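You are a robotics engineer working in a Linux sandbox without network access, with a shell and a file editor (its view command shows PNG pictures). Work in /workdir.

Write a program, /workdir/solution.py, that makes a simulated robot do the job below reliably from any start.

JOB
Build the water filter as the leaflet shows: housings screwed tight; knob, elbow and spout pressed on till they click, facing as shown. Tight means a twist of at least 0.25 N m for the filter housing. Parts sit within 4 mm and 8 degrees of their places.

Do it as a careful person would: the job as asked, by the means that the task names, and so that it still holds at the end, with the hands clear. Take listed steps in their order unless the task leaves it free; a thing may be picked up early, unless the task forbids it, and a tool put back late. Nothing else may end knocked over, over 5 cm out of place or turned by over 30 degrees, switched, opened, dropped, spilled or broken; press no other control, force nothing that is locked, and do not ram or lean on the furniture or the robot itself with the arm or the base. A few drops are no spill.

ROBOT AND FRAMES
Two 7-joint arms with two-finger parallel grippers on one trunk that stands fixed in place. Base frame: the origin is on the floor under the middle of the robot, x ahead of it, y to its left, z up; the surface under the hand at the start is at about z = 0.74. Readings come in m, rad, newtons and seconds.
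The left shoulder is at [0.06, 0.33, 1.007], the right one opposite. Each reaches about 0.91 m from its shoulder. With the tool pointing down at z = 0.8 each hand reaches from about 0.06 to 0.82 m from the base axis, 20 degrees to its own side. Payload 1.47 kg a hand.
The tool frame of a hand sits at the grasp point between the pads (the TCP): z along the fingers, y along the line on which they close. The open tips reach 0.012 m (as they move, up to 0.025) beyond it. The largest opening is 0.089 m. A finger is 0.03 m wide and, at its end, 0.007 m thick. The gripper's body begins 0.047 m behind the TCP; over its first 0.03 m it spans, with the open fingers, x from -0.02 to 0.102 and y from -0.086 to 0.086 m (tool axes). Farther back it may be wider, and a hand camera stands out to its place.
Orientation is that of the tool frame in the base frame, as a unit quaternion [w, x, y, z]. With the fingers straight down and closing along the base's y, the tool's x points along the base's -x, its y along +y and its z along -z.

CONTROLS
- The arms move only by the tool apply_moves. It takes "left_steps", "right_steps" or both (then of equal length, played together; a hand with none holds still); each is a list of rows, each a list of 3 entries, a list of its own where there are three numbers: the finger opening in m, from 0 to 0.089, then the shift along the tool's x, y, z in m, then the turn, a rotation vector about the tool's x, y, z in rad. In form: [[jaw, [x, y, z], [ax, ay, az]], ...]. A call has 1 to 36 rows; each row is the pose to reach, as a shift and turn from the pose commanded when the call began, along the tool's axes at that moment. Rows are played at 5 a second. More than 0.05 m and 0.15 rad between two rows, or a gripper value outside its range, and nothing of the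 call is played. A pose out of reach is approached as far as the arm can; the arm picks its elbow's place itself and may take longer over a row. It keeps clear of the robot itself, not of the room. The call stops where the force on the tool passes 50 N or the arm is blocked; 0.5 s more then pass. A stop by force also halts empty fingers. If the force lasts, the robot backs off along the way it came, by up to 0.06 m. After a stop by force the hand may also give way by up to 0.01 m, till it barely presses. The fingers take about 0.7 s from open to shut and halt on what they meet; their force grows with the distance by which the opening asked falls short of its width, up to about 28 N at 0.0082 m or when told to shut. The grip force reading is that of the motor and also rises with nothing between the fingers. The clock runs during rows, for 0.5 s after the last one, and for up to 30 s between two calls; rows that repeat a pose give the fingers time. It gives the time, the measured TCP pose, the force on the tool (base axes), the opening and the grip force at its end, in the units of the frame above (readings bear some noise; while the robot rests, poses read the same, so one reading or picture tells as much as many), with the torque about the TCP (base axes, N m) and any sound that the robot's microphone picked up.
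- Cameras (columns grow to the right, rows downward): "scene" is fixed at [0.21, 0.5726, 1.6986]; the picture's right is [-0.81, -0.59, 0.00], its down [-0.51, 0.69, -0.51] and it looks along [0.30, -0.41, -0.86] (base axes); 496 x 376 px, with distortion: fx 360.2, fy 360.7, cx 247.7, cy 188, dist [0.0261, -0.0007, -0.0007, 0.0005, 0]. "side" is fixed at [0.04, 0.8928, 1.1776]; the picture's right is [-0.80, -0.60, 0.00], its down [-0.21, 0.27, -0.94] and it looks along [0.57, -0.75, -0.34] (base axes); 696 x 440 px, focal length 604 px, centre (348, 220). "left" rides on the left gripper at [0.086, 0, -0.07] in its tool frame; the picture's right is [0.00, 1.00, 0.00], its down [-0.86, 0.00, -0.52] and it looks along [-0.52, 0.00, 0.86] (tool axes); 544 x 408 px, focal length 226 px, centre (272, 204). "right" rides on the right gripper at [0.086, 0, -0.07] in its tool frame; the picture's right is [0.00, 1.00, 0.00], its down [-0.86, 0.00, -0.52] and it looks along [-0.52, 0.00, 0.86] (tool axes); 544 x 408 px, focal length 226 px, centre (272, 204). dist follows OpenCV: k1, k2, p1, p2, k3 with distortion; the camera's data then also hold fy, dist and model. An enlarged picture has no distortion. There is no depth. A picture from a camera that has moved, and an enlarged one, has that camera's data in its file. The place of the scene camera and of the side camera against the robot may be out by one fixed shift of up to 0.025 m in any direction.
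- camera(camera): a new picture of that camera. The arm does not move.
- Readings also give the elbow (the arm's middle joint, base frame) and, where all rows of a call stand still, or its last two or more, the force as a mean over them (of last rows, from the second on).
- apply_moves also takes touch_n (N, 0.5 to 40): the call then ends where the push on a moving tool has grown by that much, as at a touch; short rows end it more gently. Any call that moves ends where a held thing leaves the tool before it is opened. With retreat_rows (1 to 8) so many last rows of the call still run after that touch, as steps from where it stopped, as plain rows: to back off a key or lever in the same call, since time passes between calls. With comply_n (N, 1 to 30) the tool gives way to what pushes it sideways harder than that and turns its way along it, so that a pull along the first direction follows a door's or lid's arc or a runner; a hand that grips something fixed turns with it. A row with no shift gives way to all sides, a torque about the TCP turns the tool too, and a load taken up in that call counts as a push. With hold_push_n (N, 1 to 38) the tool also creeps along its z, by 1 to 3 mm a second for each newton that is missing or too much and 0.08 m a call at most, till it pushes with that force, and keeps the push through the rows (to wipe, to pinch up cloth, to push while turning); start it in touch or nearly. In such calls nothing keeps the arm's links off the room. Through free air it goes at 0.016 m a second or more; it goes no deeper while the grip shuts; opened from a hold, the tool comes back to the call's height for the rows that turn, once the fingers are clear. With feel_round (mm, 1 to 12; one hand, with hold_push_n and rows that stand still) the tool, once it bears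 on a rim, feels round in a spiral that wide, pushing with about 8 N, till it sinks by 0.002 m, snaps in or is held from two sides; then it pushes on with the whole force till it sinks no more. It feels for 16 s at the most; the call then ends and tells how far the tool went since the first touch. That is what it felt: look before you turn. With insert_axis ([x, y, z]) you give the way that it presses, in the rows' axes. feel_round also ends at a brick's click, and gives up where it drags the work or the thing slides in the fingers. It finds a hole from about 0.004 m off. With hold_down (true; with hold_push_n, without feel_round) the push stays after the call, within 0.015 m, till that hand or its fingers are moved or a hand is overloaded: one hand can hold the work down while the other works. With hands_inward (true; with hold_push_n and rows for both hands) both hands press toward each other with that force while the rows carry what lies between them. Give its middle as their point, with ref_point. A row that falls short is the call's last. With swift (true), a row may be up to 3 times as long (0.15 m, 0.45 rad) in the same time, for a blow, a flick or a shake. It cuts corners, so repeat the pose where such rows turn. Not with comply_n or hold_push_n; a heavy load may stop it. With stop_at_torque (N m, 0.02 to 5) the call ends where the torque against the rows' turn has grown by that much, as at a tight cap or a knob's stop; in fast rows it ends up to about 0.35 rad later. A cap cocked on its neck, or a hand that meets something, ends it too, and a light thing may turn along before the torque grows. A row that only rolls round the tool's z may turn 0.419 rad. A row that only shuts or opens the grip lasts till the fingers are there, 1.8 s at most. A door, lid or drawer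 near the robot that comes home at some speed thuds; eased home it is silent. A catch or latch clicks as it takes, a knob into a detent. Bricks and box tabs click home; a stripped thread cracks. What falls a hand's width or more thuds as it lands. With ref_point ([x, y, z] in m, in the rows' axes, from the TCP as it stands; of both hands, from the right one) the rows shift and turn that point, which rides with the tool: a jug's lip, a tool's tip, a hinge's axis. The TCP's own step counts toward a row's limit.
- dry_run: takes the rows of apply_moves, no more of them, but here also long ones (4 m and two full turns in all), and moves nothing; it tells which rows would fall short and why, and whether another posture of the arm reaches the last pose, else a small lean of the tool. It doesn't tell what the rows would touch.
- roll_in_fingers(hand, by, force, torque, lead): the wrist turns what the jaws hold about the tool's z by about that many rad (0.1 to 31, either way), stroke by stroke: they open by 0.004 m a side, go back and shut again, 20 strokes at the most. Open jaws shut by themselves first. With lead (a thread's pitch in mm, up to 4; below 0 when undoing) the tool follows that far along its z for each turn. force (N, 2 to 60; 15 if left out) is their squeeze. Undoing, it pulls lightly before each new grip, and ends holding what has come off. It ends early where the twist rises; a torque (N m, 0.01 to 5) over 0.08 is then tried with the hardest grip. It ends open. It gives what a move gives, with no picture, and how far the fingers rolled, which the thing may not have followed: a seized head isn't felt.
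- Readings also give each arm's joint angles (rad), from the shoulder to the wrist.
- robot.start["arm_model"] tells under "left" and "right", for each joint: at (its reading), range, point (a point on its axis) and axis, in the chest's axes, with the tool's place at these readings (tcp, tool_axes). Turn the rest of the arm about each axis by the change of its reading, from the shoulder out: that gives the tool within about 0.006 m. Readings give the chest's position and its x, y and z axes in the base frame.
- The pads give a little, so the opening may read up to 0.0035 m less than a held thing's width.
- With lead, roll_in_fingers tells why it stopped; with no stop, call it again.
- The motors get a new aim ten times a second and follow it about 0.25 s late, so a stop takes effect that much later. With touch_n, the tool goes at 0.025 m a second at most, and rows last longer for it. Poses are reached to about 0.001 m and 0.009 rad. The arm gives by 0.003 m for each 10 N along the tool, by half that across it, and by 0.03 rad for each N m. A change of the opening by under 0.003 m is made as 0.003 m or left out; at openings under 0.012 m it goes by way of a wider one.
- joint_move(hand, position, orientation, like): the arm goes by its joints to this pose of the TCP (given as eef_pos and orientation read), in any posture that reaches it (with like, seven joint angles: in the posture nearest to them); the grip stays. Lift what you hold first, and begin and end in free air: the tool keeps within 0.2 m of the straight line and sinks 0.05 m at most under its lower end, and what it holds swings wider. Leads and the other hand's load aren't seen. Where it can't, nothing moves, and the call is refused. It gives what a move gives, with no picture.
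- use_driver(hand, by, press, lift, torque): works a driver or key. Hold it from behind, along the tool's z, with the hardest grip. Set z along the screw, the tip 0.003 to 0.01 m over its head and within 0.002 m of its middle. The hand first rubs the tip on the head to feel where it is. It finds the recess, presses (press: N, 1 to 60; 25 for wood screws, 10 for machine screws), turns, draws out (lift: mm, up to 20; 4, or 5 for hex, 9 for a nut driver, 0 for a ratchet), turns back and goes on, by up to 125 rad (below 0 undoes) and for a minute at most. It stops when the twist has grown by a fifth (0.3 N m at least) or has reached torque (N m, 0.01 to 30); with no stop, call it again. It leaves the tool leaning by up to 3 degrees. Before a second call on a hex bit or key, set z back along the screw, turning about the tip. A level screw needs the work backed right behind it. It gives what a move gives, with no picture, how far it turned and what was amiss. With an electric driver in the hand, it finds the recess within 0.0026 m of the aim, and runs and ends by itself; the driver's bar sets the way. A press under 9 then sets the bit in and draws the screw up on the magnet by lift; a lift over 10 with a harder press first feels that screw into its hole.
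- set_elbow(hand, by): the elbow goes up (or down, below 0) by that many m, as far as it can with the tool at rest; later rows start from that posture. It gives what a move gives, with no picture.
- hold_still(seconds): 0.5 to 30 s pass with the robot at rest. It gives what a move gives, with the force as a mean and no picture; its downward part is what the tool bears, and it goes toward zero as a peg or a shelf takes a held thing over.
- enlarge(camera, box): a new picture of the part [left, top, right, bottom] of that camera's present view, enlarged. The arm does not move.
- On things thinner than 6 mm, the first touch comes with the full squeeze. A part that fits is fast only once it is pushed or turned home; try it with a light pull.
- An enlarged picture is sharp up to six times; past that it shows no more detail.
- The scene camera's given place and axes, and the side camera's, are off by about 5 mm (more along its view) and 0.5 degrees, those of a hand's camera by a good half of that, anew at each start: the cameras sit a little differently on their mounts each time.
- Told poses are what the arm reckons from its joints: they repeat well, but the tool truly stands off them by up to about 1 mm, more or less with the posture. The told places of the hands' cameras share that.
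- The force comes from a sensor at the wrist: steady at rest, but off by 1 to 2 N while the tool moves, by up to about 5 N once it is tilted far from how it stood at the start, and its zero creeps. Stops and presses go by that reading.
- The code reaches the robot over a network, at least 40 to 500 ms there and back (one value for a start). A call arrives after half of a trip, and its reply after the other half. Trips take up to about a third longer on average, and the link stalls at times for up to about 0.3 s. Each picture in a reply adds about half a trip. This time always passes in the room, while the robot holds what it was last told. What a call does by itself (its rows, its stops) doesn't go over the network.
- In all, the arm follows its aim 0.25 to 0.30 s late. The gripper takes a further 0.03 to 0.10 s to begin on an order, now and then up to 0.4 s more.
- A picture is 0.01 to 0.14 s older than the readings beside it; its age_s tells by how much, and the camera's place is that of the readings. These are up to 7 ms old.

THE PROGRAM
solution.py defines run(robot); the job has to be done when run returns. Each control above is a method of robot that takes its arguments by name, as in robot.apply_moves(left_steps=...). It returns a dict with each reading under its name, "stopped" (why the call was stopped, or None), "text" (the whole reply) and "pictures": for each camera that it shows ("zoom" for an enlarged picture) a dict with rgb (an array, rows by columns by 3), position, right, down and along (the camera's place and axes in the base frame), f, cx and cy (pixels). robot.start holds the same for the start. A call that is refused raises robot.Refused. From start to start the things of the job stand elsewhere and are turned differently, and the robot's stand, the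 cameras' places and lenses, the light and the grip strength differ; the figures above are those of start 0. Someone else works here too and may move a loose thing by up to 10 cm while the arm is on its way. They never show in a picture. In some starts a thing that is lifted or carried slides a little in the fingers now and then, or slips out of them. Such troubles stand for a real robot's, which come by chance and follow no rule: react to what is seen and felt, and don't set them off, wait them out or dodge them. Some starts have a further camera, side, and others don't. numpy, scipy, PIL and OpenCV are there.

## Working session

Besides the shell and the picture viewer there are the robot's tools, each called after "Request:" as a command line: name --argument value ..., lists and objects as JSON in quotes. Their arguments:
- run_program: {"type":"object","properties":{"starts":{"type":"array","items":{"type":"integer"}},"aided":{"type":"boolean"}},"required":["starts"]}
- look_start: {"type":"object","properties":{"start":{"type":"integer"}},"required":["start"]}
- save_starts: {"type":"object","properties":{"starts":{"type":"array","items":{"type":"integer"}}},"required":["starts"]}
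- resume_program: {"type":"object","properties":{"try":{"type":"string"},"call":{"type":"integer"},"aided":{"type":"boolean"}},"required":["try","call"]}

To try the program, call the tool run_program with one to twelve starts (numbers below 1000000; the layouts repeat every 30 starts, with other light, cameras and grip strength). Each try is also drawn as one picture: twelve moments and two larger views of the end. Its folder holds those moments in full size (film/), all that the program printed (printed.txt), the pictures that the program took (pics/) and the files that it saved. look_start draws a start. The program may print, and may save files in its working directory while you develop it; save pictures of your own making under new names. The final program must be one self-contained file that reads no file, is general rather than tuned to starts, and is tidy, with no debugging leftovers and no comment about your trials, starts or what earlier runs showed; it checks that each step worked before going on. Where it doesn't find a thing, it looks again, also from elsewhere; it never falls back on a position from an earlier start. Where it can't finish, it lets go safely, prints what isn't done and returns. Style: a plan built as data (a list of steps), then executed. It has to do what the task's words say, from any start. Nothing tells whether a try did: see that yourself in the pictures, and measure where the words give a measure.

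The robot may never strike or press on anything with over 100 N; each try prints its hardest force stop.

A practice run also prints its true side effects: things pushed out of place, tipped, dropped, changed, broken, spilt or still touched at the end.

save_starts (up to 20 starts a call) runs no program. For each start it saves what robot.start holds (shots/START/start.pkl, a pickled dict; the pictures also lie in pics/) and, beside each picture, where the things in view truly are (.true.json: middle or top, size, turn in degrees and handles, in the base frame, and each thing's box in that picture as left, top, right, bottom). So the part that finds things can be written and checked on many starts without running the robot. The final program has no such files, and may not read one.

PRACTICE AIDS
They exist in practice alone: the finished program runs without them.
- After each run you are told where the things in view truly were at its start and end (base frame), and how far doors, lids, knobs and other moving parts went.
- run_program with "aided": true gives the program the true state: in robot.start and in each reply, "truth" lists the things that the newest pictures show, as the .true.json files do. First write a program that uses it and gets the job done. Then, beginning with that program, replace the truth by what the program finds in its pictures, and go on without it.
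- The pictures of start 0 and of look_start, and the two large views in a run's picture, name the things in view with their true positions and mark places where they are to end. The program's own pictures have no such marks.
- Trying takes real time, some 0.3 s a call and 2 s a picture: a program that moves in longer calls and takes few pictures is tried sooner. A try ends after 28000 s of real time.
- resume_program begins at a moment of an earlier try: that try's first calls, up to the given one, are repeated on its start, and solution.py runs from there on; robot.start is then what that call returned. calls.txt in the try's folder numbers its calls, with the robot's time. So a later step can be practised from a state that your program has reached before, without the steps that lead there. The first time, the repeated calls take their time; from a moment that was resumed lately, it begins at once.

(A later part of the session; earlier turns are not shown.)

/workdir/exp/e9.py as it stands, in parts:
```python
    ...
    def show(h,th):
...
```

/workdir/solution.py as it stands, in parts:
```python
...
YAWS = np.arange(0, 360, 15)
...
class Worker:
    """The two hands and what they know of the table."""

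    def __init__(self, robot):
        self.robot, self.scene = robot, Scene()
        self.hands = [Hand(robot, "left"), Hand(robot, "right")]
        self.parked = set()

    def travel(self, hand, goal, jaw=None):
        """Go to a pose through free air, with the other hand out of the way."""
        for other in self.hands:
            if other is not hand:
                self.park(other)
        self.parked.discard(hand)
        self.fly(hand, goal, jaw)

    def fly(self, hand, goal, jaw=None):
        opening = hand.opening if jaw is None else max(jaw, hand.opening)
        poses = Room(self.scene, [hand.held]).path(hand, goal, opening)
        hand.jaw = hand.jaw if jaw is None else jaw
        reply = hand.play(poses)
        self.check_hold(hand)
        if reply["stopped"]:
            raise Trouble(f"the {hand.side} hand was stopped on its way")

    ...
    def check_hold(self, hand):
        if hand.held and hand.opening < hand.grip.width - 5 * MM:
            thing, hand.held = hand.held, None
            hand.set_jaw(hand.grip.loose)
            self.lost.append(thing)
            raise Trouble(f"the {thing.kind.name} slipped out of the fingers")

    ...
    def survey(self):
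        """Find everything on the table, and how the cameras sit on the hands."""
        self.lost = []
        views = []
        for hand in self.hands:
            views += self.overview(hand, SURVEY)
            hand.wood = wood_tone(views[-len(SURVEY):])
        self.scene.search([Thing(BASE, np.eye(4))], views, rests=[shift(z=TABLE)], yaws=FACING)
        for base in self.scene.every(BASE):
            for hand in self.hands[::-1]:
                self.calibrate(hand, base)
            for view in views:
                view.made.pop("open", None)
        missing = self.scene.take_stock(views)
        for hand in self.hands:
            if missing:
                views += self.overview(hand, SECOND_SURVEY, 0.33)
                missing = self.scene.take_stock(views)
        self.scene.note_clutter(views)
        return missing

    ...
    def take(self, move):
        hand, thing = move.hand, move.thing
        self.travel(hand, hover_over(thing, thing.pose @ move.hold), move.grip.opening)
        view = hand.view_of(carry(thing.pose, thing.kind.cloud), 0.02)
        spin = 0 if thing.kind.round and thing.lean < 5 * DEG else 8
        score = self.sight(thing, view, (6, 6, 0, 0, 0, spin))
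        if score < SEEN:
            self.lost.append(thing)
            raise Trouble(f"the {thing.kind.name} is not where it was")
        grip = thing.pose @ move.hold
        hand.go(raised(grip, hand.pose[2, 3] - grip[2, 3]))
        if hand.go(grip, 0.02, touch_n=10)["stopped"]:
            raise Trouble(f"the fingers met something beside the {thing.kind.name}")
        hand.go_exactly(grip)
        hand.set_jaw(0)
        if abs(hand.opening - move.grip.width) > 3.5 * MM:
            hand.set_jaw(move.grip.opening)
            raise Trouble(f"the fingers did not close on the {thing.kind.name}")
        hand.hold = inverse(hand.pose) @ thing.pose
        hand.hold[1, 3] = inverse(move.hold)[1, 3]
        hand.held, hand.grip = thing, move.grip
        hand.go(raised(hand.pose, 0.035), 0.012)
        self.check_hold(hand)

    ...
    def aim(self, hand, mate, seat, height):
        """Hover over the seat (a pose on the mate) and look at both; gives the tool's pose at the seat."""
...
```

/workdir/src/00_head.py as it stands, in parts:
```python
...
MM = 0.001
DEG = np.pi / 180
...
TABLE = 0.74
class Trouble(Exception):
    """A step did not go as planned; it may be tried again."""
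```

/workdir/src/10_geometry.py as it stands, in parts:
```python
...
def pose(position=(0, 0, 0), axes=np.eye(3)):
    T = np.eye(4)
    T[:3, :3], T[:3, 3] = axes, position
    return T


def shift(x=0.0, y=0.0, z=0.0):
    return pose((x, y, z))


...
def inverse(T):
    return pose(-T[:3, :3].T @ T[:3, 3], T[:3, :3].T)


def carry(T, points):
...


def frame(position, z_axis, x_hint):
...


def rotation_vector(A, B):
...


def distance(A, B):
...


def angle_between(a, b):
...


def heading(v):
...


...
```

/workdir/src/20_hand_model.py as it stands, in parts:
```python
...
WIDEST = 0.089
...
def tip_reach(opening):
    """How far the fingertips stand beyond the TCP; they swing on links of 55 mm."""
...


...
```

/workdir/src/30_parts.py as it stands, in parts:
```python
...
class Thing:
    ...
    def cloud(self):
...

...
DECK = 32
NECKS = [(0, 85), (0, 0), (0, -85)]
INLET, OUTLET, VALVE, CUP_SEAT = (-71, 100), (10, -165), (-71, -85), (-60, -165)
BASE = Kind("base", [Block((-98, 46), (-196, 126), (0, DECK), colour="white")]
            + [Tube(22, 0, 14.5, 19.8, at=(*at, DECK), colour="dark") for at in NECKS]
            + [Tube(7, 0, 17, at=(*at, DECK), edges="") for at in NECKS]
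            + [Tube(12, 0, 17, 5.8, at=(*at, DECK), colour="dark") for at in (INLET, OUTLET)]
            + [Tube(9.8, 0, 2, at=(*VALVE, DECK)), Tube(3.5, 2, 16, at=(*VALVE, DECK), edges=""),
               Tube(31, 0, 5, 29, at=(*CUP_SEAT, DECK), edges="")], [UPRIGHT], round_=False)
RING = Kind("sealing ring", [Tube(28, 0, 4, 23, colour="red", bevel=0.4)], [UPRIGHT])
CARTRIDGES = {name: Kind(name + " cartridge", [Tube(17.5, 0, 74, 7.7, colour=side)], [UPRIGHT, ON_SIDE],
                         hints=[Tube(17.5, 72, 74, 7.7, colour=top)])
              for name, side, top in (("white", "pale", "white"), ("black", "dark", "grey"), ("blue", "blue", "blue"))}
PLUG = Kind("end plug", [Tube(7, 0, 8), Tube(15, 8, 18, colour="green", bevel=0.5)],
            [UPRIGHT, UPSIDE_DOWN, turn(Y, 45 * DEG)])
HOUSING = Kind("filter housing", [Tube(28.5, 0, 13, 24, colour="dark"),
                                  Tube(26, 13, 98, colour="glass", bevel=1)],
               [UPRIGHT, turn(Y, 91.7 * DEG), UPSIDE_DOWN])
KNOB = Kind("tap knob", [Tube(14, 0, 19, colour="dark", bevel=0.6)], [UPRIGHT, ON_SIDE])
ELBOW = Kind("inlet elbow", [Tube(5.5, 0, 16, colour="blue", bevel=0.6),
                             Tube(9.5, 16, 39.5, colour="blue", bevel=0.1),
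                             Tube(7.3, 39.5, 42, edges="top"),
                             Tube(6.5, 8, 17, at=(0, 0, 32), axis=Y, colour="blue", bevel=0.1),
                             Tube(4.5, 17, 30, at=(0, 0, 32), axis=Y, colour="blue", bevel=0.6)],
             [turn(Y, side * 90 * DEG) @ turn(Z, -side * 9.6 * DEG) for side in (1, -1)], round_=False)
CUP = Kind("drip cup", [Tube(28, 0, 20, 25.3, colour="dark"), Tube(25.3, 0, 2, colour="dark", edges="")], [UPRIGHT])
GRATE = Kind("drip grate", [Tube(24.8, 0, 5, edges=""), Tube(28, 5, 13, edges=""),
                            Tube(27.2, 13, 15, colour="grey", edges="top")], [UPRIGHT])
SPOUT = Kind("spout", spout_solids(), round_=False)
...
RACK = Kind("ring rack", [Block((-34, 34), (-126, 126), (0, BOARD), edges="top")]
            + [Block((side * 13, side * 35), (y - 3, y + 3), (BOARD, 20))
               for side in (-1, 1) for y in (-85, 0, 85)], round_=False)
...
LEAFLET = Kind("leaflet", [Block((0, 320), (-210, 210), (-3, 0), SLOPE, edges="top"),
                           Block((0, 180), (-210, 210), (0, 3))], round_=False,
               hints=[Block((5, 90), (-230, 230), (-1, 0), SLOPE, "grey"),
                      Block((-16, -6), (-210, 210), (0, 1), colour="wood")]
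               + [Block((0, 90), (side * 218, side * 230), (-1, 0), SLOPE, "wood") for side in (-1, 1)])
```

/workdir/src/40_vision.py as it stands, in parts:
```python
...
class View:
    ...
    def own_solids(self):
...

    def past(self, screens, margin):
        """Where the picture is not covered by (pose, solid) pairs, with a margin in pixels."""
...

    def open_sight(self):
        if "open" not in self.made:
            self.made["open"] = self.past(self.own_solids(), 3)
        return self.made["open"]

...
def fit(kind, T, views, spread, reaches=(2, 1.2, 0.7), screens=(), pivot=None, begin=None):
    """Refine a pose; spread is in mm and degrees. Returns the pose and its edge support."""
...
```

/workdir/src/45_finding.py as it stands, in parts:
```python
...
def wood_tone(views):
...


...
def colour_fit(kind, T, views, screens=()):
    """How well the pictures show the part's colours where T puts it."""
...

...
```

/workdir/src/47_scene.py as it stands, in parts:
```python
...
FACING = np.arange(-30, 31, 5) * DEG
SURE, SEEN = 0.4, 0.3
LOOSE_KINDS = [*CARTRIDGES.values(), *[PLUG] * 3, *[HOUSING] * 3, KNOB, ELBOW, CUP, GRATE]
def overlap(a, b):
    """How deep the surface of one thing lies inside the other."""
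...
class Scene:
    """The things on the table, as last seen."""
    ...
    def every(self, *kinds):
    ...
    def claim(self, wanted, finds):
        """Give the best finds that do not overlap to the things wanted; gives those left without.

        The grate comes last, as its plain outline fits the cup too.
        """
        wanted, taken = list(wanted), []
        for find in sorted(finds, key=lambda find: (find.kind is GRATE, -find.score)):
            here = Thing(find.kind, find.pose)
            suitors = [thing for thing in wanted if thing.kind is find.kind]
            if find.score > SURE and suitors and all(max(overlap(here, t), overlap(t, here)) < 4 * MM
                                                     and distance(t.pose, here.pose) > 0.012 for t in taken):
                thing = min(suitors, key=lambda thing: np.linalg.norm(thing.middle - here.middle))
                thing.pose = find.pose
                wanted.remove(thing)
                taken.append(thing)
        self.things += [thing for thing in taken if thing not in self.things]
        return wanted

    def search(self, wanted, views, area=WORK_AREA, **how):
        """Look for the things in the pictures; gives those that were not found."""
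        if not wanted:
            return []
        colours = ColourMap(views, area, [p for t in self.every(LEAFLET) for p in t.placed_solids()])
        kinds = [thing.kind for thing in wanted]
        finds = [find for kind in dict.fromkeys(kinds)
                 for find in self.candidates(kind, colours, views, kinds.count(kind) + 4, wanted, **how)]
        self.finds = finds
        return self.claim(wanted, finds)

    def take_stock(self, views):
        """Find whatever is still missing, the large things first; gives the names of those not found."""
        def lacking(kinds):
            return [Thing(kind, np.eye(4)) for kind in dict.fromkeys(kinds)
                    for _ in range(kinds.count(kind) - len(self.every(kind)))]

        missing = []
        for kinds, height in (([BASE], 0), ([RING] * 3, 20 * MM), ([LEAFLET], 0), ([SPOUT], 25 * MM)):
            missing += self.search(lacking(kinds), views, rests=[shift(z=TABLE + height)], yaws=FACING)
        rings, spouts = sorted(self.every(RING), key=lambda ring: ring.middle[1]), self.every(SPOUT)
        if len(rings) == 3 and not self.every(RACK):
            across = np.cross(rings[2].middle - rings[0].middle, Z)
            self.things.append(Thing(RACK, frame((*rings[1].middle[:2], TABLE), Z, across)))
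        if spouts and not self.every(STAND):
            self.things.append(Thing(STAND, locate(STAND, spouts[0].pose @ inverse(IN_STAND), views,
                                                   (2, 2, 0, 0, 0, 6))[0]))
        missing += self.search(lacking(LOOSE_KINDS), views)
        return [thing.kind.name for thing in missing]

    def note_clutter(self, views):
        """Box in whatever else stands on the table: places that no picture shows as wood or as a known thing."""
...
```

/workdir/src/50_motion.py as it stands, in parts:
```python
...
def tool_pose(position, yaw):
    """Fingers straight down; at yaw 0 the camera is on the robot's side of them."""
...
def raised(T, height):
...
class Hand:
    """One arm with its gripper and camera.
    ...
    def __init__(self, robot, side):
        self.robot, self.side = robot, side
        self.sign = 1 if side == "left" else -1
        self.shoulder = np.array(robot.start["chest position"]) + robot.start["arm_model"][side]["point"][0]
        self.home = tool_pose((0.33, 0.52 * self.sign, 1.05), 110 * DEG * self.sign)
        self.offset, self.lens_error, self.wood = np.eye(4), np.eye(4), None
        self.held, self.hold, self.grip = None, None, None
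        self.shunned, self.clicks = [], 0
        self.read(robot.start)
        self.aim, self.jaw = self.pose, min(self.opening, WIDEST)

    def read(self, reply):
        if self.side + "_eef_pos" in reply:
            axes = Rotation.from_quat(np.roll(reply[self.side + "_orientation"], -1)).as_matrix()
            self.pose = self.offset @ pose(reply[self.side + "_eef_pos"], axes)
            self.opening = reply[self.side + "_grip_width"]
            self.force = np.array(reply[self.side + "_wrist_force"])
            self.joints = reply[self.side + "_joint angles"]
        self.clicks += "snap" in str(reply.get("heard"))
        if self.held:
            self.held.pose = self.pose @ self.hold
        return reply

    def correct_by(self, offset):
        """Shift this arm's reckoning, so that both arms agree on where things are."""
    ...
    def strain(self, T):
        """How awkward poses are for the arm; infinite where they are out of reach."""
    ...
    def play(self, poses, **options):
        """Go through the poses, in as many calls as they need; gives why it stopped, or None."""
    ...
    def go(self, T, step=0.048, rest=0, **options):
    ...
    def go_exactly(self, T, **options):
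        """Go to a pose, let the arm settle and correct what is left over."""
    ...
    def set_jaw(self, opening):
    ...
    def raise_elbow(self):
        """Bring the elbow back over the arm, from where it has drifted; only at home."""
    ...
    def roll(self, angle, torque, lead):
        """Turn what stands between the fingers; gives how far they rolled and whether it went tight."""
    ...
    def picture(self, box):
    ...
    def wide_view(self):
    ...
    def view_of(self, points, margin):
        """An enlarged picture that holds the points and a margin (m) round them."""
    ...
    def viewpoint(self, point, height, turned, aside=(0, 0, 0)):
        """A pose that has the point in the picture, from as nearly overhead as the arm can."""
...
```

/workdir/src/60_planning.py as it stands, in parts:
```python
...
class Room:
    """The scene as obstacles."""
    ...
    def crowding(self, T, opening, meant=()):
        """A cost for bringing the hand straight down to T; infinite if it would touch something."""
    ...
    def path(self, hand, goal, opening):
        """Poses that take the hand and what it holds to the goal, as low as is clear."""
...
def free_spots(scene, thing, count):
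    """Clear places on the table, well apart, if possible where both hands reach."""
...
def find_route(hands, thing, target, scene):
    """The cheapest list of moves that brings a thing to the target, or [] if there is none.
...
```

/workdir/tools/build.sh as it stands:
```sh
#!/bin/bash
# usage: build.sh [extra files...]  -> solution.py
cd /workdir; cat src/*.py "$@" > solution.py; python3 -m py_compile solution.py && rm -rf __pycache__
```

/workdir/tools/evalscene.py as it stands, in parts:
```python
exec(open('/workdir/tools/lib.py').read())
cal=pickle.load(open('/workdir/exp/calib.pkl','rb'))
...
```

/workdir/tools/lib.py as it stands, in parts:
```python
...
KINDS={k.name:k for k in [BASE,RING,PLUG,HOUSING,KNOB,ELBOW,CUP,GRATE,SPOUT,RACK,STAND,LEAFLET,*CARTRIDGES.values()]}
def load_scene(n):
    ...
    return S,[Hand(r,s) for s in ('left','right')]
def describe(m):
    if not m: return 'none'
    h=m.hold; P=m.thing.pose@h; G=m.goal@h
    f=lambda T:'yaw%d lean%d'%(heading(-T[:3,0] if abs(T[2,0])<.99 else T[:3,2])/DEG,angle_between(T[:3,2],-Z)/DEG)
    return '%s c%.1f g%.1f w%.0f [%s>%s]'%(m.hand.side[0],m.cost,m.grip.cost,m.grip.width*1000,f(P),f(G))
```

```bash
cd /workdir; cat > src/70_handling.py <<'E'


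# ---------------------------------------------------------------- looking, taking and putting

SURVEY = [(0.50, 0.03, -0.08), (0.62, 0.16, 0.05), (0.52, 0.32, -0.1), (0.68, 0.47, 0.02), (0.52, 0.52, -0.03)]
SECOND_SURVEY = [(0.40, 0.10, 0.03), (0.74, 0.18, -0.05), (0.42, 0.42, 0.06), (0.76, 0.40, -0.12)]
HOVER = 0.025


def hover_over(thing, T):
    return raised(T, max(0.07, thing.cloud[:, 2].max() + 0.045 - T[2, 3]))


class Worker:
    """The two hands and what they know of the table."""

    def __init__(self, robot):
        self.scene, self.lost = Scene(), []
        self.hands = [Hand(robot, "left"), Hand(robot, "right")]

    # -- getting about

    def travel(self, hand, goal, jaw=None):
        """Go to a pose through free air, with the other hand out of the way."""
        for other in self.hands:
            if other is not hand or (abs(hand.joints[2]) > 0.8 and not hand.held):
                self.park(other)
        self.fly(hand, goal, jaw)

    def fly(self, hand, goal, jaw=None):
        poses = Room(self.scene, [hand.held]).path(hand, goal, max(jaw or 0, hand.opening))
        hand.jaw = jaw or hand.jaw
        stopped = hand.play(poses)
        self.check_hold(hand)
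        if stopped:
            raise Trouble(f"the {hand.side} hand was stopped on its way")

    def park(self, hand):
        if distance(hand.pose, hand.home) > 0.01:
            self.fly(hand, hand.home)
        if abs(hand.joints[2]) > 0.3:
            hand.raise_elbow()

    def miss(self, thing, why):
        """Note that a thing has to be looked for, and give up this try."""
        thing.built_in = False
        self.lost.append(thing)
        raise Trouble(f"the {thing.kind.name} {why}")

    def check_hold(self, hand):
        if hand.held and hand.opening < 2.5 * MM:
            thing, hand.held = hand.held, None
            hand.set_jaw(0.02)
            self.miss(thing, "slipped out of the fingers")

    # -- looking

    def overview(self, hand, places, height=0.41):
        views = []
        for x, y, ahead in places:
            self.travel(hand, hand.viewpoint(np.array([x, y * hand.sign, TABLE]), height, 90 * DEG, ahead * X), WIDEST)
            views.append(hand.wide_view())
        return views

    def calibrate(self, hand, base):
        """Find how the hand's camera sits; gives the base's pose as this hand sees it."""
        middle, views = carry(base.pose, (-0.03, -0.02, DECK * MM)), []
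        for turned, aside in ((50, -0.06 * X), (150, 0.05 * hand.sign * Y), (250, -0.06 * X + 0.1 * hand.sign * Y)):
            self.travel(hand, hand.viewpoint(middle, 0.26, turned * DEG, aside), 0.056)
            hand.play([hand.aim])
            views.append(hand.picture((108, 24, 436, 270)))
        self.travel(hand, hand.viewpoint(np.array([0.5, 0.35 * hand.sign, TABLE]), 0.3, 180 * DEG), 0.056)
        seen, support = calibrate(hand, base.pose, views, hand.picture((172, 215, 372, 365)))
        if support < CLEAR:
            raise Trouble(f"the {hand.side} camera does not show the base clearly")
        return frame((*seen[:2, 3], TABLE), Z, seen[:3, 0])

    def survey(self):
        """Find everything on the table, and how the cameras sit on the hands."""
        self.scene, views = Scene(), []
        for hand in self.hands:
            views += self.overview(hand, SURVEY)
            hand.wood = wood_tone(views[-len(SURVEY):])
        base = Thing(BASE, np.eye(4))
        if self.scene.search([base], views, rests=[shift(z=TABLE)], yaws=FACING):
            raise Trouble("the base was not found")
        left, right = self.hands
        base.pose = self.calibrate(right, base)
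        left.correct_by(pose((base.pose - self.calibrate(left, base))[:3, 3]))
        for hand in self.hands:
            if self.scene.take_stock(views):
                views += self.overview(hand, SECOND_SURVEY, 0.33)
        self.scene.take_stock(views)
        self.scene.note_clutter(views)

    def find_again(self, thing):
        """Look for a thing, first round the place where it was and then all over the table."""
        x, y, _ = thing.middle
        hands = sorted(self.hands, key=lambda hand: -hand.sign * y)
        near = [(x + dx, abs(y) + dy, ahead) for dx, dy, ahead in ((-0.04, 0.04, -0.07), (0.03, -0.04, 0.05))]
        views = []
        for hand, places, height in [(hands[0], near, 0.33), *product(hands, [SURVEY], [0.41]),
                                     *product(hands, [SECOND_SURVEY], [0.33])]:
            views += self.overview(hand, places, height)
            if not self.scene.search([thing], views):
                return
        self.scene.things = [other for other in self.scene.things if other is not thing]
        raise Trouble(f"the {thing.kind.name} was not found")

    def sight(self, thing, view, span):
        """Correct a resting thing's pose from a close picture; gives whether it was seen."""
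        screens = self.scene.screens([thing])
        spin = 0 if thing.kind.round and abs(thing.pose[2, 2]) > 0.99 else 8
        T, support = locate(thing.kind, thing.pose, [view], (span, span, 0, 0, 0, spin), screens)
        score = support * np.sqrt(colour_fit(thing.kind, T, [view], screens))
        if score > SEEN:
            thing.pose = T
        return score > SEEN

    def sight_held(self, hand, view):
        """Correct the pose in which the hand holds its thing; gives whether it was seen.

        A slide along the fingers is hard to tell from the picture, so a small one is not believed.
        """
        kind, T = hand.held.kind, view.tool @ hand.hold
        pads = view.tool @ shift(z=tip_reach(hand.opening) - 0.01)
        free, support = locate(kind, T, [view], (8, 0, 8, 0, 10, 0), pivot=pads)
        slide = carry(inverse(pads) @ free @ inverse(T), pads[:3, 3])[2]
        firm = abs(slide) < 2.5 * MM
        T, support = fit(kind, pose(-slide * firm * pads[:3, 2]) @ free, [view],
                         (3, 1, 0 if firm else 3, 0.7, 3, 0.7 if kind.round else 3), pivot=pads)
        if support > CLEAR:
            hand.hold, hand.held.pose = inverse(view.tool) @ T, T
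        return support > CLEAR

    # -- taking and putting

    def take(self, move):
        hand, thing = move.hand, move.thing
        self.travel(hand, hover_over(thing, thing.pose @ move.hold), move.grip.opening)
        hand.play([hand.aim])
        if not self.sight(thing, hand.view_of(thing.cloud, 0.02), 6):
            self.miss(thing, "is not where it was")
        grip = thing.pose @ move.hold
        hand.go(raised(grip, hand.aim[2, 3] - grip[2, 3]))
        if hand.go(raised(grip, 4 * MM), 0.02, touch_n=6):
            hand.shunned.append(grip)
            self.miss(thing, "was in the fingers' way")
        hand.go_exactly(grip, touch_n=6)
        hand.set_jaw(0)
        if abs(hand.opening - move.grip.width) > 3.5 * MM:
            hand.set_jaw(move.grip.opening)
            hand.shunned.append(grip)
            self.miss(thing, "did not come between the fingers")
        hand.hold = inverse(hand.pose) @ thing.pose
        hand.hold[1, 3] = inverse(move.hold)[1, 3]
        hand.held, hand.grip = thing, move.grip
        hand.go(raised(hand.aim, 0.035), 0.012)
        self.check_hold(hand)

    def line_up(self, hand, target):
        """Hover over the target and look at it and at the held thing; gives the target's pose as seen."""
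        thing, mate = hand.held, target.mate
        self.travel(hand, raised(target.pose @ inverse(hand.hold), target.depth + HOVER))
        hand.play([hand.aim])
        self.check_hold(hand)
        view = hand.view_of(np.vstack([thing.cloud, carry(target.pose, thing.kind.cloud)]), 0.02)
        if not self.sight_held(hand, view):
            raise Trouble(f"the {thing.kind.name} has turned in the fingers")
        if mate is None:
            return target.pose
        T, support = locate(mate.kind, mate.pose, [view], (3, 3, 0, 0, 0, 0), self.scene.screens([mate]))
        if support < SEEN and mate.kind is not BASE:
            self.miss(mate, "is not in its place")
        return pose((T - mate.pose)[:3, 3] * (support > SEEN) * 0.6) @ target.pose

    def lower(self, hand, T, depth):
        """Lower the held thing till it bears; if that is on a rim, feel for the way in."""
        hand.go_exactly(raised(T, depth + HOVER))
        hand.clicked = False
        touched = (hand.go(raised(T, depth + 5 * MM), 0.005, rest=3, touch_n=4)
                   or hand.go(raised(T, -10 * MM), 0.0015, touch_n=3))
        self.check_hold(hand)
        if touched and depth and hand.pose[2, 3] - T[2, 3] > min(depth / 2, 5 * MM):
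            hand.play([hand.aim] * 2, hold_push_n=8, feel_round=4, insert_axis=(-hand.aim[2, :3]).tolist())
            self.check_hold(hand)
        return touched and hand.pose[2, 3] - T[2, 3] < max(depth - 3 * MM, 4 * MM if depth else 12 * MM)

    def put(self, hand, target):
        """Bring the held thing to rest at the target, still in the fingers."""
        for _ in range(3):
            if self.lower(hand, self.line_up(hand, target) @ inverse(hand.hold), target.depth):
                return
            hand.go(raised(hand.aim, target.depth + HOVER), 0.012)
        raise Trouble(f"the {hand.held.kind.name} does not go in")

    def let_go(self, hand, lands=None):
        thing, hand.held = hand.held, None
        hand.set_jaw(hand.grip.loose)
        thing.pose = thing.pose if lands is None else lands
        hand.go(hover_over(thing, hand.aim), 0.015)

    def put_away(self, hand):
        """Set the held thing down on a clear spot, as it hangs in the fingers."""
        thing = hand.held
        way = next(free_spots(self.scene, thing, 1))[:3, 3] - (*thing.middle[:2], thing.cloud[:, 2].min())
        T = pose(way) @ hand.aim
        self.travel(hand, raised(T, 0.05))
        hand.go(raised(T, -0.03), 0.003, touch_n=4)
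        self.let_go(hand)
        self.lost.append(thing)

    def recover(self):
        """After a try that failed: get the hands free, and find what went astray."""
        for hand in sorted(self.hands, key=lambda hand: hand.pose[2, 3]):
            hand.go(raised(hand.aim, np.clip(0.9 - hand.aim[2, 3], 0, 0.08)), 0.02)
            if hand.held:
                self.put_away(hand)
        while self.lost:
            self.find_again(self.lost.pop())
E
cat > src/80_steps.py <<'E'


# ---------------------------------------------------------------- making the parts fast

PRESS_LIMIT = 32
TIGHT, THREAD_LEAD = 0.35, 4


def lay_in(worker, hand, seat):
    worker.let_go(hand, seat)


def press(hand, give):
    """Push straight down, harder and harder, till it clicks or the tool has sunk by give (m)."""
    top, before = hand.pose[2, 3], hand.force[2]
    while not hand.clicked and hand.force[2] - before < PRESS_LIMIT and top - hand.pose[2, 3] < give:
        if top - hand.aim[2, 3] > give + 0.015 or hand.go(raised(hand.aim, -1.2 * MM)):
            break
    hand.go(raised(hand.aim, hand.pose[2, 3] - hand.aim[2, 3]), 0.005)


def press_with_fingertips(worker, hand, thing):
    top = carry(thing.pose, (0, 0, thing.kind.height + tip_reach(0)))
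    room = Room(worker.scene)
    T = min((tool_pose(top, yaw * DEG) for yaw in YAWS),
            key=lambda T: hand.strain(T) + room.crowding(raised(T, 0.004), 0))
    hand.set_jaw(0)
    worker.travel(hand, raised(T, HOVER))
    hand.go_exactly(raised(T, 0.008))
    hand.go(raised(T, -0.006), 0.0015, touch_n=3)
    press(hand, 0.005)
    hand.go(hover_over(thing, T), 0.015)


def click_in(worker, hand, seat):
    """Press a part home in the grip; one that slides in the fingers first is pressed on its top."""
    thing = hand.held
    press(hand, 0.022 if thing.kind is SPOUT else 0.006)
    worker.let_go(hand, seat)
    if not hand.clicked and thing.kind is not SPOUT:
        press_with_fingertips(worker, hand, thing)
    if not hand.clicked:
        raise Trouble(f"the {thing.kind.name} did not click")


def screw_on(worker, hand, seat):
    """Turn a housing down its thread till it is tight; one that binds early is turned back."""
    thing, hand.held = hand.held, None
    hand.set_jaw(hand.grip.loose)
    hand.go_exactly(frame((*thing.pose[:2, 3], hand.pose[2, 3]), -Z, hand.pose[:3, 0]))
    rolled, tight = 0.0, False
    for _ in range(3):
        if not tight:
            more, tight = hand.roll(11, TIGHT, THREAD_LEAD)
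            rolled += more
    if tight and rolled > 10:
        thing.pose = seat
    elif tight:
        hand.roll(-rolled - 1, 2 * TIGHT, -THREAD_LEAD)
    hand.set_jaw(hand.grip.loose)
    hand.go(hover_over(thing, hand.aim), 0.015)
    if thing.pose is not seat:
        raise Trouble("the housing did not take its thread")


# ---------------------------------------------------------------- the plan

Step = namedtuple("Step", "words kind mate seat short depth fix")


def on_deck(at, height=0.0):
    return shift(at[0] * MM, at[1] * MM, (DECK + height) * MM)


STAGES = list(zip(("left", "middle", "right"), NECKS, CARTRIDGES.values()))

# seat: where the part ends, on its mate. short: how far above the seat (mm) it first comes
# to rest in the fingers. depth: how far (mm) it has gone into or over its mate by then.
PLAN = [
    *(Step(f"ring round the {side} neck", RING, BASE, on_deck(at), 16, 0, lay_in)
      for side, at, _ in STAGES),
    *(Step(f"{cartridge.name} into the {side} neck", cartridge, BASE, on_deck(at), 0, 17, lay_in)
      for side, at, cartridge in STAGES),
    *(Step(f"plug into the {cartridge.name}", PLUG, cartridge, shift(z=66 * MM), 0, 8, lay_in)
      for _, _, cartridge in STAGES),
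    *(Step(f"housing screwed onto the {side} neck", HOUSING, BASE, on_deck(at, 4), 11, 69, screw_on)
      for side, at, _ in STAGES),
    Step("knob pressed onto the valve", KNOB, BASE, on_deck(VALVE, 4.5), 1.3, 11, click_in),
    Step("elbow pressed into the inlet", ELBOW, BASE, on_deck(INLET, 2), 1.3, 16, click_in),
    Step("cup into its seat", CUP, BASE, on_deck(CUP_SEAT), 0, 5, lay_in),
    Step("grate onto the cup", GRATE, CUP, shift(z=15 * MM), 0, 5, lay_in),
    Step("spout pressed into the outlet", SPOUT, BASE, on_deck(OUTLET, 14), 1.3, 14, click_in),
]
TRIES = 7


def build_in(worker, step):
    """Fetch a part, fit it and check that it sits in its place; gives the part."""
    scene = worker.scene
    mate = scene.every(step.mate)[0]
    if all(thing.built_in for thing in scene.every(step.kind)):
        worker.find_again(Thing(step.kind, mate.pose))
    target = Target(raised(mate.pose @ step.seat, step.short * MM), step.kind.round, mate, step.depth * MM,
                    upright_tool=step.fix is screw_on)
    route = min((find_route(worker.hands, thing, target, scene)
                 for thing in scene.every(step.kind) if not thing.built_in), key=route_cost)
    if not route:
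        raise Trouble(f"no hand can take the {step.kind.name} there")
    for move in route:
        worker.take(move)
        worker.put(move.hand, move.target)
        if move is not route[-1]:
            worker.let_go(move.hand, move.target.pose)
    hand, thing, seat = move.hand, move.thing, raised(move.target.pose, -step.short * MM)
    step.fix(worker, hand, seat)
    if (not worker.sight(thing, hand.view_of(thing.cloud, 0.02), 5) or distance(thing.pose, seat) > 4 * MM
            or np.linalg.norm(rotation_vector(thing.pose, seat)) > 6 * DEG):
        worker.miss(thing, "does not sit in its place")
    thing.built_in = True
    return thing


def run(robot):
    worker, parts = Worker(robot), {}
    worker.survey()
    tries = dict.fromkeys((step.words for step in PLAN), TRIES)
    while True:
        left = [step for step in PLAN if not (step.words in parts and parts[step.words].built_in)]
        if not left or not tries[left[0].words]:
            break
        step = left[0]
        tries[step.words] -= 1
        try:
            worker.recover()
            parts[step.words] = build_in(worker, step)
        except (Trouble, robot.Refused) as trouble:
            print(f"{step.words}: {trouble}")
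    worker.recover()
    for hand in worker.hands:
        worker.park(hand)
    print("Not done: " + "; ".join(step.words for step in left) if left else "The water filter is built.")
E
python - <<'E'
p='/workdir/src/47_scene.py'; s=open(p).read()
s=s.replace("SURE, SEEN = 0.4, 0.3","SURE, CLEAR, SEEN = 0.4, 0.4, 0.3")
s=s.replace("if find.score > SURE and suitors and all(max(overlap(here, t), overlap(t, here)) < 4 * MM\n                                                     and distance(t.pose, here.pose) > 0.012 for t in taken):",
"""apart = all(max(overlap(here, t), overlap(t, here)) < 4 * MM and distance(t.pose, here.pose) > 0.012
                        for t in taken)
            if find.score > (SEEN if find.kind is BASE else SURE) and suitors and apart:""")
s=s.replace('''(*rings[1].middle[:2], TABLE), Z, across)))
''','''(*rings[1].middle[:2], TABLE), Z, across)))
            for ring in rings:
                ring.pose = frame(ring.pose[:3, 3], Z, across)
''')
s=s.replace("for kinds, height in (([BASE], 0), ([RING] * 3, 20 * MM), ([LEAFLET], 0), ([SPOUT], 25 * MM)):","for kinds, height in (([RING] * 3, 20 * MM), ([LEAFLET], 0), ([SPOUT], 25 * MM)):")
s=s.replace("        self.finds = finds\n","")
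open(p,'w').write(s)
p='/workdir/src/50_motion.py'; s=open(p).read()
s=s.replace("self.shunned, self.clicks = [], 0","self.shunned, self.clicked = [], False").replace('self.clicks += "snap" in str(reply.get("heard"))','self.clicked |= "heard: snap" in reply["text"]')
open(p,'w').write(s)
p='/workdir/src/40_vision.py'; s=open(p).read()
s=s.replace('''    def open_sight(self):
        if "open" not in self.made:
            self.made["open"] = self.past(self.own_solids(), 3)
''','''    def open_sight(self):
        if self.made.get("lens") is not self.hand.lens_error:
            self.made.update(lens=self.hand.lens_error, open=self.past(self.own_solids(), 3))
''')
open(p,'w').write(s)
E
cat > exp/dbg.py <<'E'


# ---- development hooks
import pickle, time, glob, os, traceback
np.set_printoptions(precision=4, suppress=True, linewidth=250)
_views = []; _log = open('log.txt', 'w'); _state = dict(calls=0, t=0, truth=None, known={})
def log(*a): print('[%d %.0fs]' % (_state['calls'], _state['t']), *a, file=_log, flush=True)
_print = print
def print(*a, **k):
    if 'file' not in k: log('PRINT', *a)
    _print(*a, **k)
def mm(v): return (np.asarray(v)*1000).round(1)
_oldpic = Hand.picture
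def _pic(self, box):
    v = _oldpic(self, box)
    _views.append(None); v.number = len(_views)
    w = _state.get('worker')
    pickle.dump(dict(side=self.side, opening=v.opening, lens=self.lens_error, offset=self.offset, wood=self.wood, truth=_state['truth'], call=_state['calls'],
        held=self.held and self.held.kind.name, hold=self.hold, things=w and [(t.kind.name, t.pose, t.built_in) for t in w.scene.things],
        pic=dict(rgb=(v.rgb*255).round().astype('u1'), position=v.told[:3,3], right=v.told[:3,0], down=v.told[:3,1], along=v.told[:3,2], f=v.focal, cx=v.principal[0]+.5, cy=v.principal[1]+.5)), open('v%03d.pkl' % v.number, 'wb'))
    return v
Hand.picture = _pic
_oldread = Hand.read
def _read(self, reply):
    r = _oldread(self, reply)
    if reply is not self.robot.start:
        _state['calls'] += 1
        _state['t'] = reply.get('time', _state['t'])
        if reply.get('truth'): _state['truth'] = reply['truth']
        if self.side + '_eef_pos' in reply:
            extra = [l for l in reply['text'].split('\n')[1:] if any(k in l for k in ('reach', 'sound', 'heard', 'click', 'felt', 'feel', 'rolled', 'thud', 'since'))]
            st = str(reply['stopped'] or '').replace('the force on the tool changed by as much as was asked', 'TOUCH')[:90]
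            log('  .', self.side[0], self.pose[:3,3], 'w%.1f' % (self.opening*1000), 'F', self.force.round(1), 'J3 %.1f J7 %.1f' % (self.joints[2], self.joints[6]), st, *[e[:170] for e in extra])
    return r
Hand.read = _read
def _wrap(cls, name, show):
    old = getattr(cls, name)
    def new(self, *a, **k):
        return show(old, self, *a, **k)
    setattr(cls, name, new)
_oldlocate = locate
def locate(kind, T, views, spans, screens=(), pivot=None):
    R, s = _oldlocate(kind, T, views, spans, screens, pivot)
    if len(views) == 1 and _state.get('surveyed'):
        log('locate v%d' % views[0].number, kind.name, 'HELD' if pivot is not None else '', 'sup %.2f col %.2f' % (s, colour_fit(kind, R, views, screens)), 'moved', mm(carry(R, kind.centre)-carry(T, kind.centre)), (T[:3,:3]@rotation_vector(T, R)/DEG).round(1), _truth(kind, R))
    return R, s
def _truth(kind, T):
    c = carry(T, kind.centre); ts = [t for t in _state['truth'] or [] if t['name'] == kind.name]
    if not ts: return ''
    t = min(ts, key=lambda t: np.linalg.norm(t['centre']-c)); return 'TRUTH-est %s tilt %s yaw %s' % (mm(t['centre']-c), t['tilt'], t['yaw'])
def _held(old, self, hand, view):
    b = hand.hold; s = old(self, hand, view); c = hand.held.kind.centre
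    log('held v%d' % view.number, hand.held.kind.name, s, 'moved', mm(carry(hand.hold, c)-carry(b, c)), (b[:3,:3]@rotation_vector(b, hand.hold)/DEG).round(1), _truth(hand.held.kind, hand.held.pose)); return s
_wrap(Worker, 'sight_held', _held)
def _cal(old, self, hand, base):
    s = old(self, hand, base); L = hand.lens_error
    log('calibrated', hand.side, s[:3,3], mm(L[:3,3]), mm(rotation_vector(np.eye(4), L))); return s
_wrap(Worker, 'calibrate', _cal)
def _survey(old, self):
    r = old(self); _state['surveyed'] = True; log('SCENE', [(t.kind.name[:8], t.middle.round(3).tolist()) for t in self.scene.things]); return r
_wrap(Worker, 'survey', _survey)
def _lower(old, self, hand, T, depth):
    r = old(self, hand, T, depth); log('LOWERED', hand.held.kind.name, bool(r), mm(hand.pose[:3,3]-T[:3,3])); return r
_wrap(Worker, 'lower', _lower)
def describe(m):
    if not m: return 'none'
    h=m.hold; P=m.thing.pose@h; G=m.target.pose@h
    f=lambda T:'yaw%d lean%d'%(heading(-T[:3,0])/DEG,angle_between(T[:3,2],-Z)/DEG)
    return '%s %s c%.1f g%.1f w%.0f p%d [%s>%s] to %s'%(m.thing.kind.name,m.hand.side[0],m.cost,m.grip.cost,m.grip.width*1000,m.grip.pitch,f(P),f(G),m.target.pose[:3,3].round(3))
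def _take(old, self, move):
    log('TAKE', move.thing.middle.round(3), describe(move)); return old(self, move)
_wrap(Worker, 'take', _take)
def _init(old, self, robot):
    _state['worker'] = self; _print(os.getcwd()); old(self, robot)
_wrap(Worker, '__init__', _init)
def _claim(old, self, wanted, finds):
    r = old(self, wanted, finds)
    log('claim', ' | '.join('%s %.2f %s z%.1f' % (f.kind.name[:9], f.score, carry(f.pose, f.kind.centre).round(3), f.pose[2,2]) for f in sorted(finds, key=lambda f: -f.score) if f.score > 0.25), 'LEFT', [t.kind.name for t in r]); return r
_wrap(Scene, 'claim', _claim)
E
python - <<'E'
p='/workdir/tools/lib.py'; s=open(p).read()
s=s[:s.index('def describe')]+'''def describe(m):
    if not m: return 'none'
    h=m.hold; G=m.target.pose@h
    f=lambda T:'yaw%d lean%d'%(heading(-T[:3,0])/DEG,angle_between(T[:3,2],-Z)/DEG)
    return '%s c%.1f w%.0f p%d>%s z%.1f %s'%(m.hand.side[0],m.cost,m.grip.width*1000,m.grip.pitch,f(G),m.target.pose[2,2],m.target.pose[:2,3].round(2))
def restore(v,hands):
    """scene and hand state as they were when the view was taken"""
    d=v.saved; h=hands[d['side']]; h.lens_error=d['lens']; h.offset=d.get('offset',np.eye(4)); h.wood=d['wood']
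    S=Scene()
    for t in d['things']:
        if t[0] in KINDS: S.things.append(Thing(KINDS[t[0]],t[1])); S.things[-1].built_in=len(t)>2 and t[2]
    return S
'''
open(p,'w').write(s)
E
cat > tools/plantest.py <<'E'
exec(open('/workdir/tools/lib.py').read())
for n in map(int,sys.argv[1:]):
    S,hands=load_scene(n); print('== start',n)
    for r in S.every(RING): r.pose=frame(r.pose[:3,3],Z,S.every(RACK)[0].pose[:3,0])
    for step in PLAN:
        t0=time.time()
        if not S.every(step.mate) or not [t for t in S.every(step.kind) if not t.built_in]: print('  missing',step.words); continue
        mate=S.every(step.mate)[0]
        target = Target(raised(mate.pose @ step.seat, step.short * MM), step.kind.round, mate, step.depth * MM, upright_tool=step.fix is screw_on)
        route=min((find_route(hands,t,target,S) for t in S.every(step.kind) if not t.built_in),key=route_cost)
        if len(route)!=1 or route[0].cost>5 or time.time()-t0>3: print('  %s %.0fs: '%(step.words[:14]+step.words[-11:],time.time()-t0),' ; '.join(map(describe,route)) or 'NONE')
        t=route[0].thing if route else [t for t in S.every(step.kind) if not t.built_in][0]
        t.pose=mate.pose@step.seat; t.built_in=True
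E
(python tools/plantest.py 0 1 2 3 > /tmp/a.txt 2>&1 &) ; python tools/plantest.py 4 5 6 12 > /tmp/b.txt 2>&1; sleep 20; cat /tmp/a.txt /tmp/b.txt
```

```text
== start 0
  housing screwemiddle neck 0s:  l c5.4 w52 p-30>yaw-149 lean29 z1.0 [0.39 0.  ] ; l c0.5 w52 p0>yaw-150 lean0 z1.0 [0.59 0.08]
  housing screwe right neck 0s:  l c7.7 w52 p50>yaw-149 lean50 z1.0 [ 0.39 -0.09] ; l c0.5 w52 p0>yaw-150 lean0 z1.0 [ 0.59 -0.  ]
  elbow pressed o the inlet 1s:  r c5.9 w40 p-40>yaw-9 lean39 z1.0 [0.52 0.18] ; r c4.6 w40 p10>yaw170 lean9 z1.0 [0.52 0.18]
  cup into its sto its seat 0s:  NONE
== start 1
  housing screwee left neck 1s:  r c6.4 w52 p-30>yaw-149 lean29 z1.0 [0.39 0.05] ; l c0.4 w52 p0>yaw45 lean0 z1.0 [0.59 0.07]
  housing screwemiddle neck 0s:  r c5.9 w52 p-30>yaw-149 lean29 z1.0 [ 0.31 -0.13] ; l c0.6 w52 p0>yaw45 lean0 z1.0 [ 0.59 -0.02]
  housing screwe right neck 0s:  r c6.2 w52 p-30>yaw-149 lean29 z1.0 [ 0.31 -0.13] ; r c0.6 w52 p0>yaw90 lean0 z1.0 [ 0.59 -0.1 ]
  elbow pressed o the inlet 1s:  r c5.1 w40 p-50>yaw-9 lean50 z1.0 [0.52 0.08] ; r c1.3 w40 p10>yaw-9 lean9 z1.0 [0.52 0.08]
== start 2
  housing screwee left neck 4s:  l c5.6 w52 p-30>yaw-149 lean29 z1.0 [0.43 0.03] ; l c0.6 w52 p0>yaw59 lean0 z1.0 [0.64 0.27]
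  housing screwemiddle neck 4s:  r c5.5 w52 p-30>yaw-149 lean29 z1.0 [0.42 0.  ] ; l c0.6 w52 p0>yaw59 lean0 z1.0 [0.64 0.18]
  housing screwe right neck 3s:  r c0.5 w52 p-90>yaw180 lean1 z-0.0 [0.46 0.  ] ; l c5.3 w52 p-30>yaw-149 lean29 z1.0 [0.42 0.  ] ; l c0.5 w52 p0>yaw44 lean0 z1.0 [0.64 0.1 ]
  elbow pressed o the inlet 10s:  r c2.1 w40 p-90>yaw-130 lean0 z0.0 [ 0.44 -0.08] ; l c5.5 w40 p-50>yaw-84 lean50 z1.0 [0.57 0.28] ; l c2.7 w19 p30>yaw89 lean29 z1.0 [0.57 0.28]
  cup into its sto its seat 0s:  NONE
== start 3
  housing screwee left neck 5s:  r c7.8 w52 p50>yaw-75 lean50 z1.0 [0.39 0.  ] ; l c0.5 w52 p0>yaw60 lean0 z1.0 [0.59 0.17]
  housing screwemiddle neck 6s:  r c1.8 w52 p90>yaw-50 lean1 z-0.0 [ 0.42 -0.13] ; l c5.3 w52 p-30>yaw-149 lean29 z1.0 [ 0.39 -0.09] ; l c0.5 w52 p0>yaw45 lean0 z1.0 [0.59 0.09]
  housing screwe right neck 3s:  r c2.0 w52 p90>yaw-50 lean1 z-0.0 [ 0.42 -0.13] ; l c5.3 w52 p-30>yaw-149 lean29 z1.0 [ 0.39 -0.09] ; r c0.5 w52 p0>yaw105 lean0 z1.0 [0.59 0.  ]
  missing knob pressed onto the valve
  elbow pressed o the inlet 13s:  r c1.4 w40 p90>yaw-49 lean0 z0.0 [ 0.42 -0.02] ; l c5.3 w40 p-40>yaw-84 lean40 z1.0 [0.52 0.19] ; l c2.7 w19 p30>yaw90 lean29 z1.0 [0.52 0.19]
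  cup into its sto its seat 0s:  NONE
== start 4
  housing screwee left neck 1s:  l c6.5 w52 p-30>yaw-149 lean29 z1.0 [0.4  0.23] ; l c0.4 w52 p0>yaw44 lean0 z1.0 [0.59 0.12]
  housing screwemiddle neck 1s:  r c6.0 w52 p-30>yaw-149 lean29 z1.0 [ 0.4  -0.22] ; l c0.7 w52 p0>yaw44 lean0 z1.0 [0.59 0.04]
  housing screwe right neck 0s:  r c5.9 w52 p-40>yaw-149 lean40 z1.0 [ 0.39 -0.04] ; r c0.4 w52 p0>yaw104 lean0 z1.0 [ 0.59 -0.05]
  elbow pressed o the inlet 1s:  r c7.3 w40 p-50>yaw-9 lean50 z1.0 [0.52 0.14] ; r c1.4 w40 p10>yaw170 lean9 z1.0 [0.52 0.14]
  cup into its sto its seat 0s:  NONE
== start 5
  housing screwee left neck 3s:  r c5.9 w52 p-30>yaw-149 lean29 z1.0 [0.39 0.  ] ; l c0.6 w52 p0>yaw59 lean0 z1.0 [0.59 0.22]
  housing screwemiddle neck 3s:  l c5.9 w52 p-30>yaw-149 lean29 z1.0 [ 0.39 -0.09] ; l c0.6 w52 p0>yaw59 lean0 z1.0 [0.59 0.14]
  housing screwe right neck 3s:  r c1.0 w52 p-90>yaw180 lean1 z-0.0 [ 0.43 -0.09] ; l c5.3 w52 p-30>yaw-149 lean29 z1.0 [ 0.39 -0.09] ; l c0.5 w52 p0>yaw44 lean0 z1.0 [0.59 0.05]
  elbow pressed o the inlet 11s:  r c0.9 w40 p90>yaw-49 lean0 z0.0 [ 0.42 -0.11] ; l c5.5 w40 p-40>yaw-84 lean39 z1.0 [0.52 0.24] ; l c2.7 w19 p30>yaw89 lean29 z1.0 [0.52 0.24]
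== start 6
  housing screwee left neck 2s:  l c5.9 w52 p-30>yaw-149 lean29 z1.0 [ 0.36 -0.18] ; l c0.7 w52 p0>yaw44 lean0 z1.0 [0.59 0.07]
  housing screwemiddle neck 2s:  r c8.8 w52 p50>yaw-75 lean49 z1.0 [ 0.36 -0.18] ; l c0.6 w52 p0>yaw44 lean0 z1.0 [ 0.59 -0.02]
  housing screwe right neck 4s:  l c0.4 w52 p90>yaw49 lean1 z-0.0 [ 0.42 -0.05] ; l c5.4 w52 p-30>yaw-149 lean29 z1.0 [ 0.39 -0.09] ; r c0.4 w52 p0>yaw89 lean0 z1.0 [ 0.59 -0.1 ]
  elbow pressed o the inlet 1s:  r c7.8 w40 p60>yaw-159 lean59 z1.0 [0.52 0.08] ; r c1.3 w40 p10>yaw-9 lean9 z1.0 [0.52 0.08]
Traceback (most recent call last):
  File "/workdir/tools/plantest.py", line 3, in <module>
    S,hands=load_scene(n); print('== start',n)
            ~~~~~~~~~~^^^
  File "<string>", line 31, in load_scene
KeyError: 12
```

```bash
cd /workdir; python - <<'E'
exec(open('/workdir/tools/lib.py').read())
S,hands=load_scene(0)
for t in S.every(CUP,GRATE): print(t.kind.name,t.middle)
E
```

```text
drip cup [0.8316 0.4457 0.75  ]
drip grate [0.8331 0.4463 0.7475]
```

```bash
cd /workdir; tools/build.sh exp/dbg.py; python -c "import ast;ast.parse(open('solution.py').read())"
```

```text
(no output)
```

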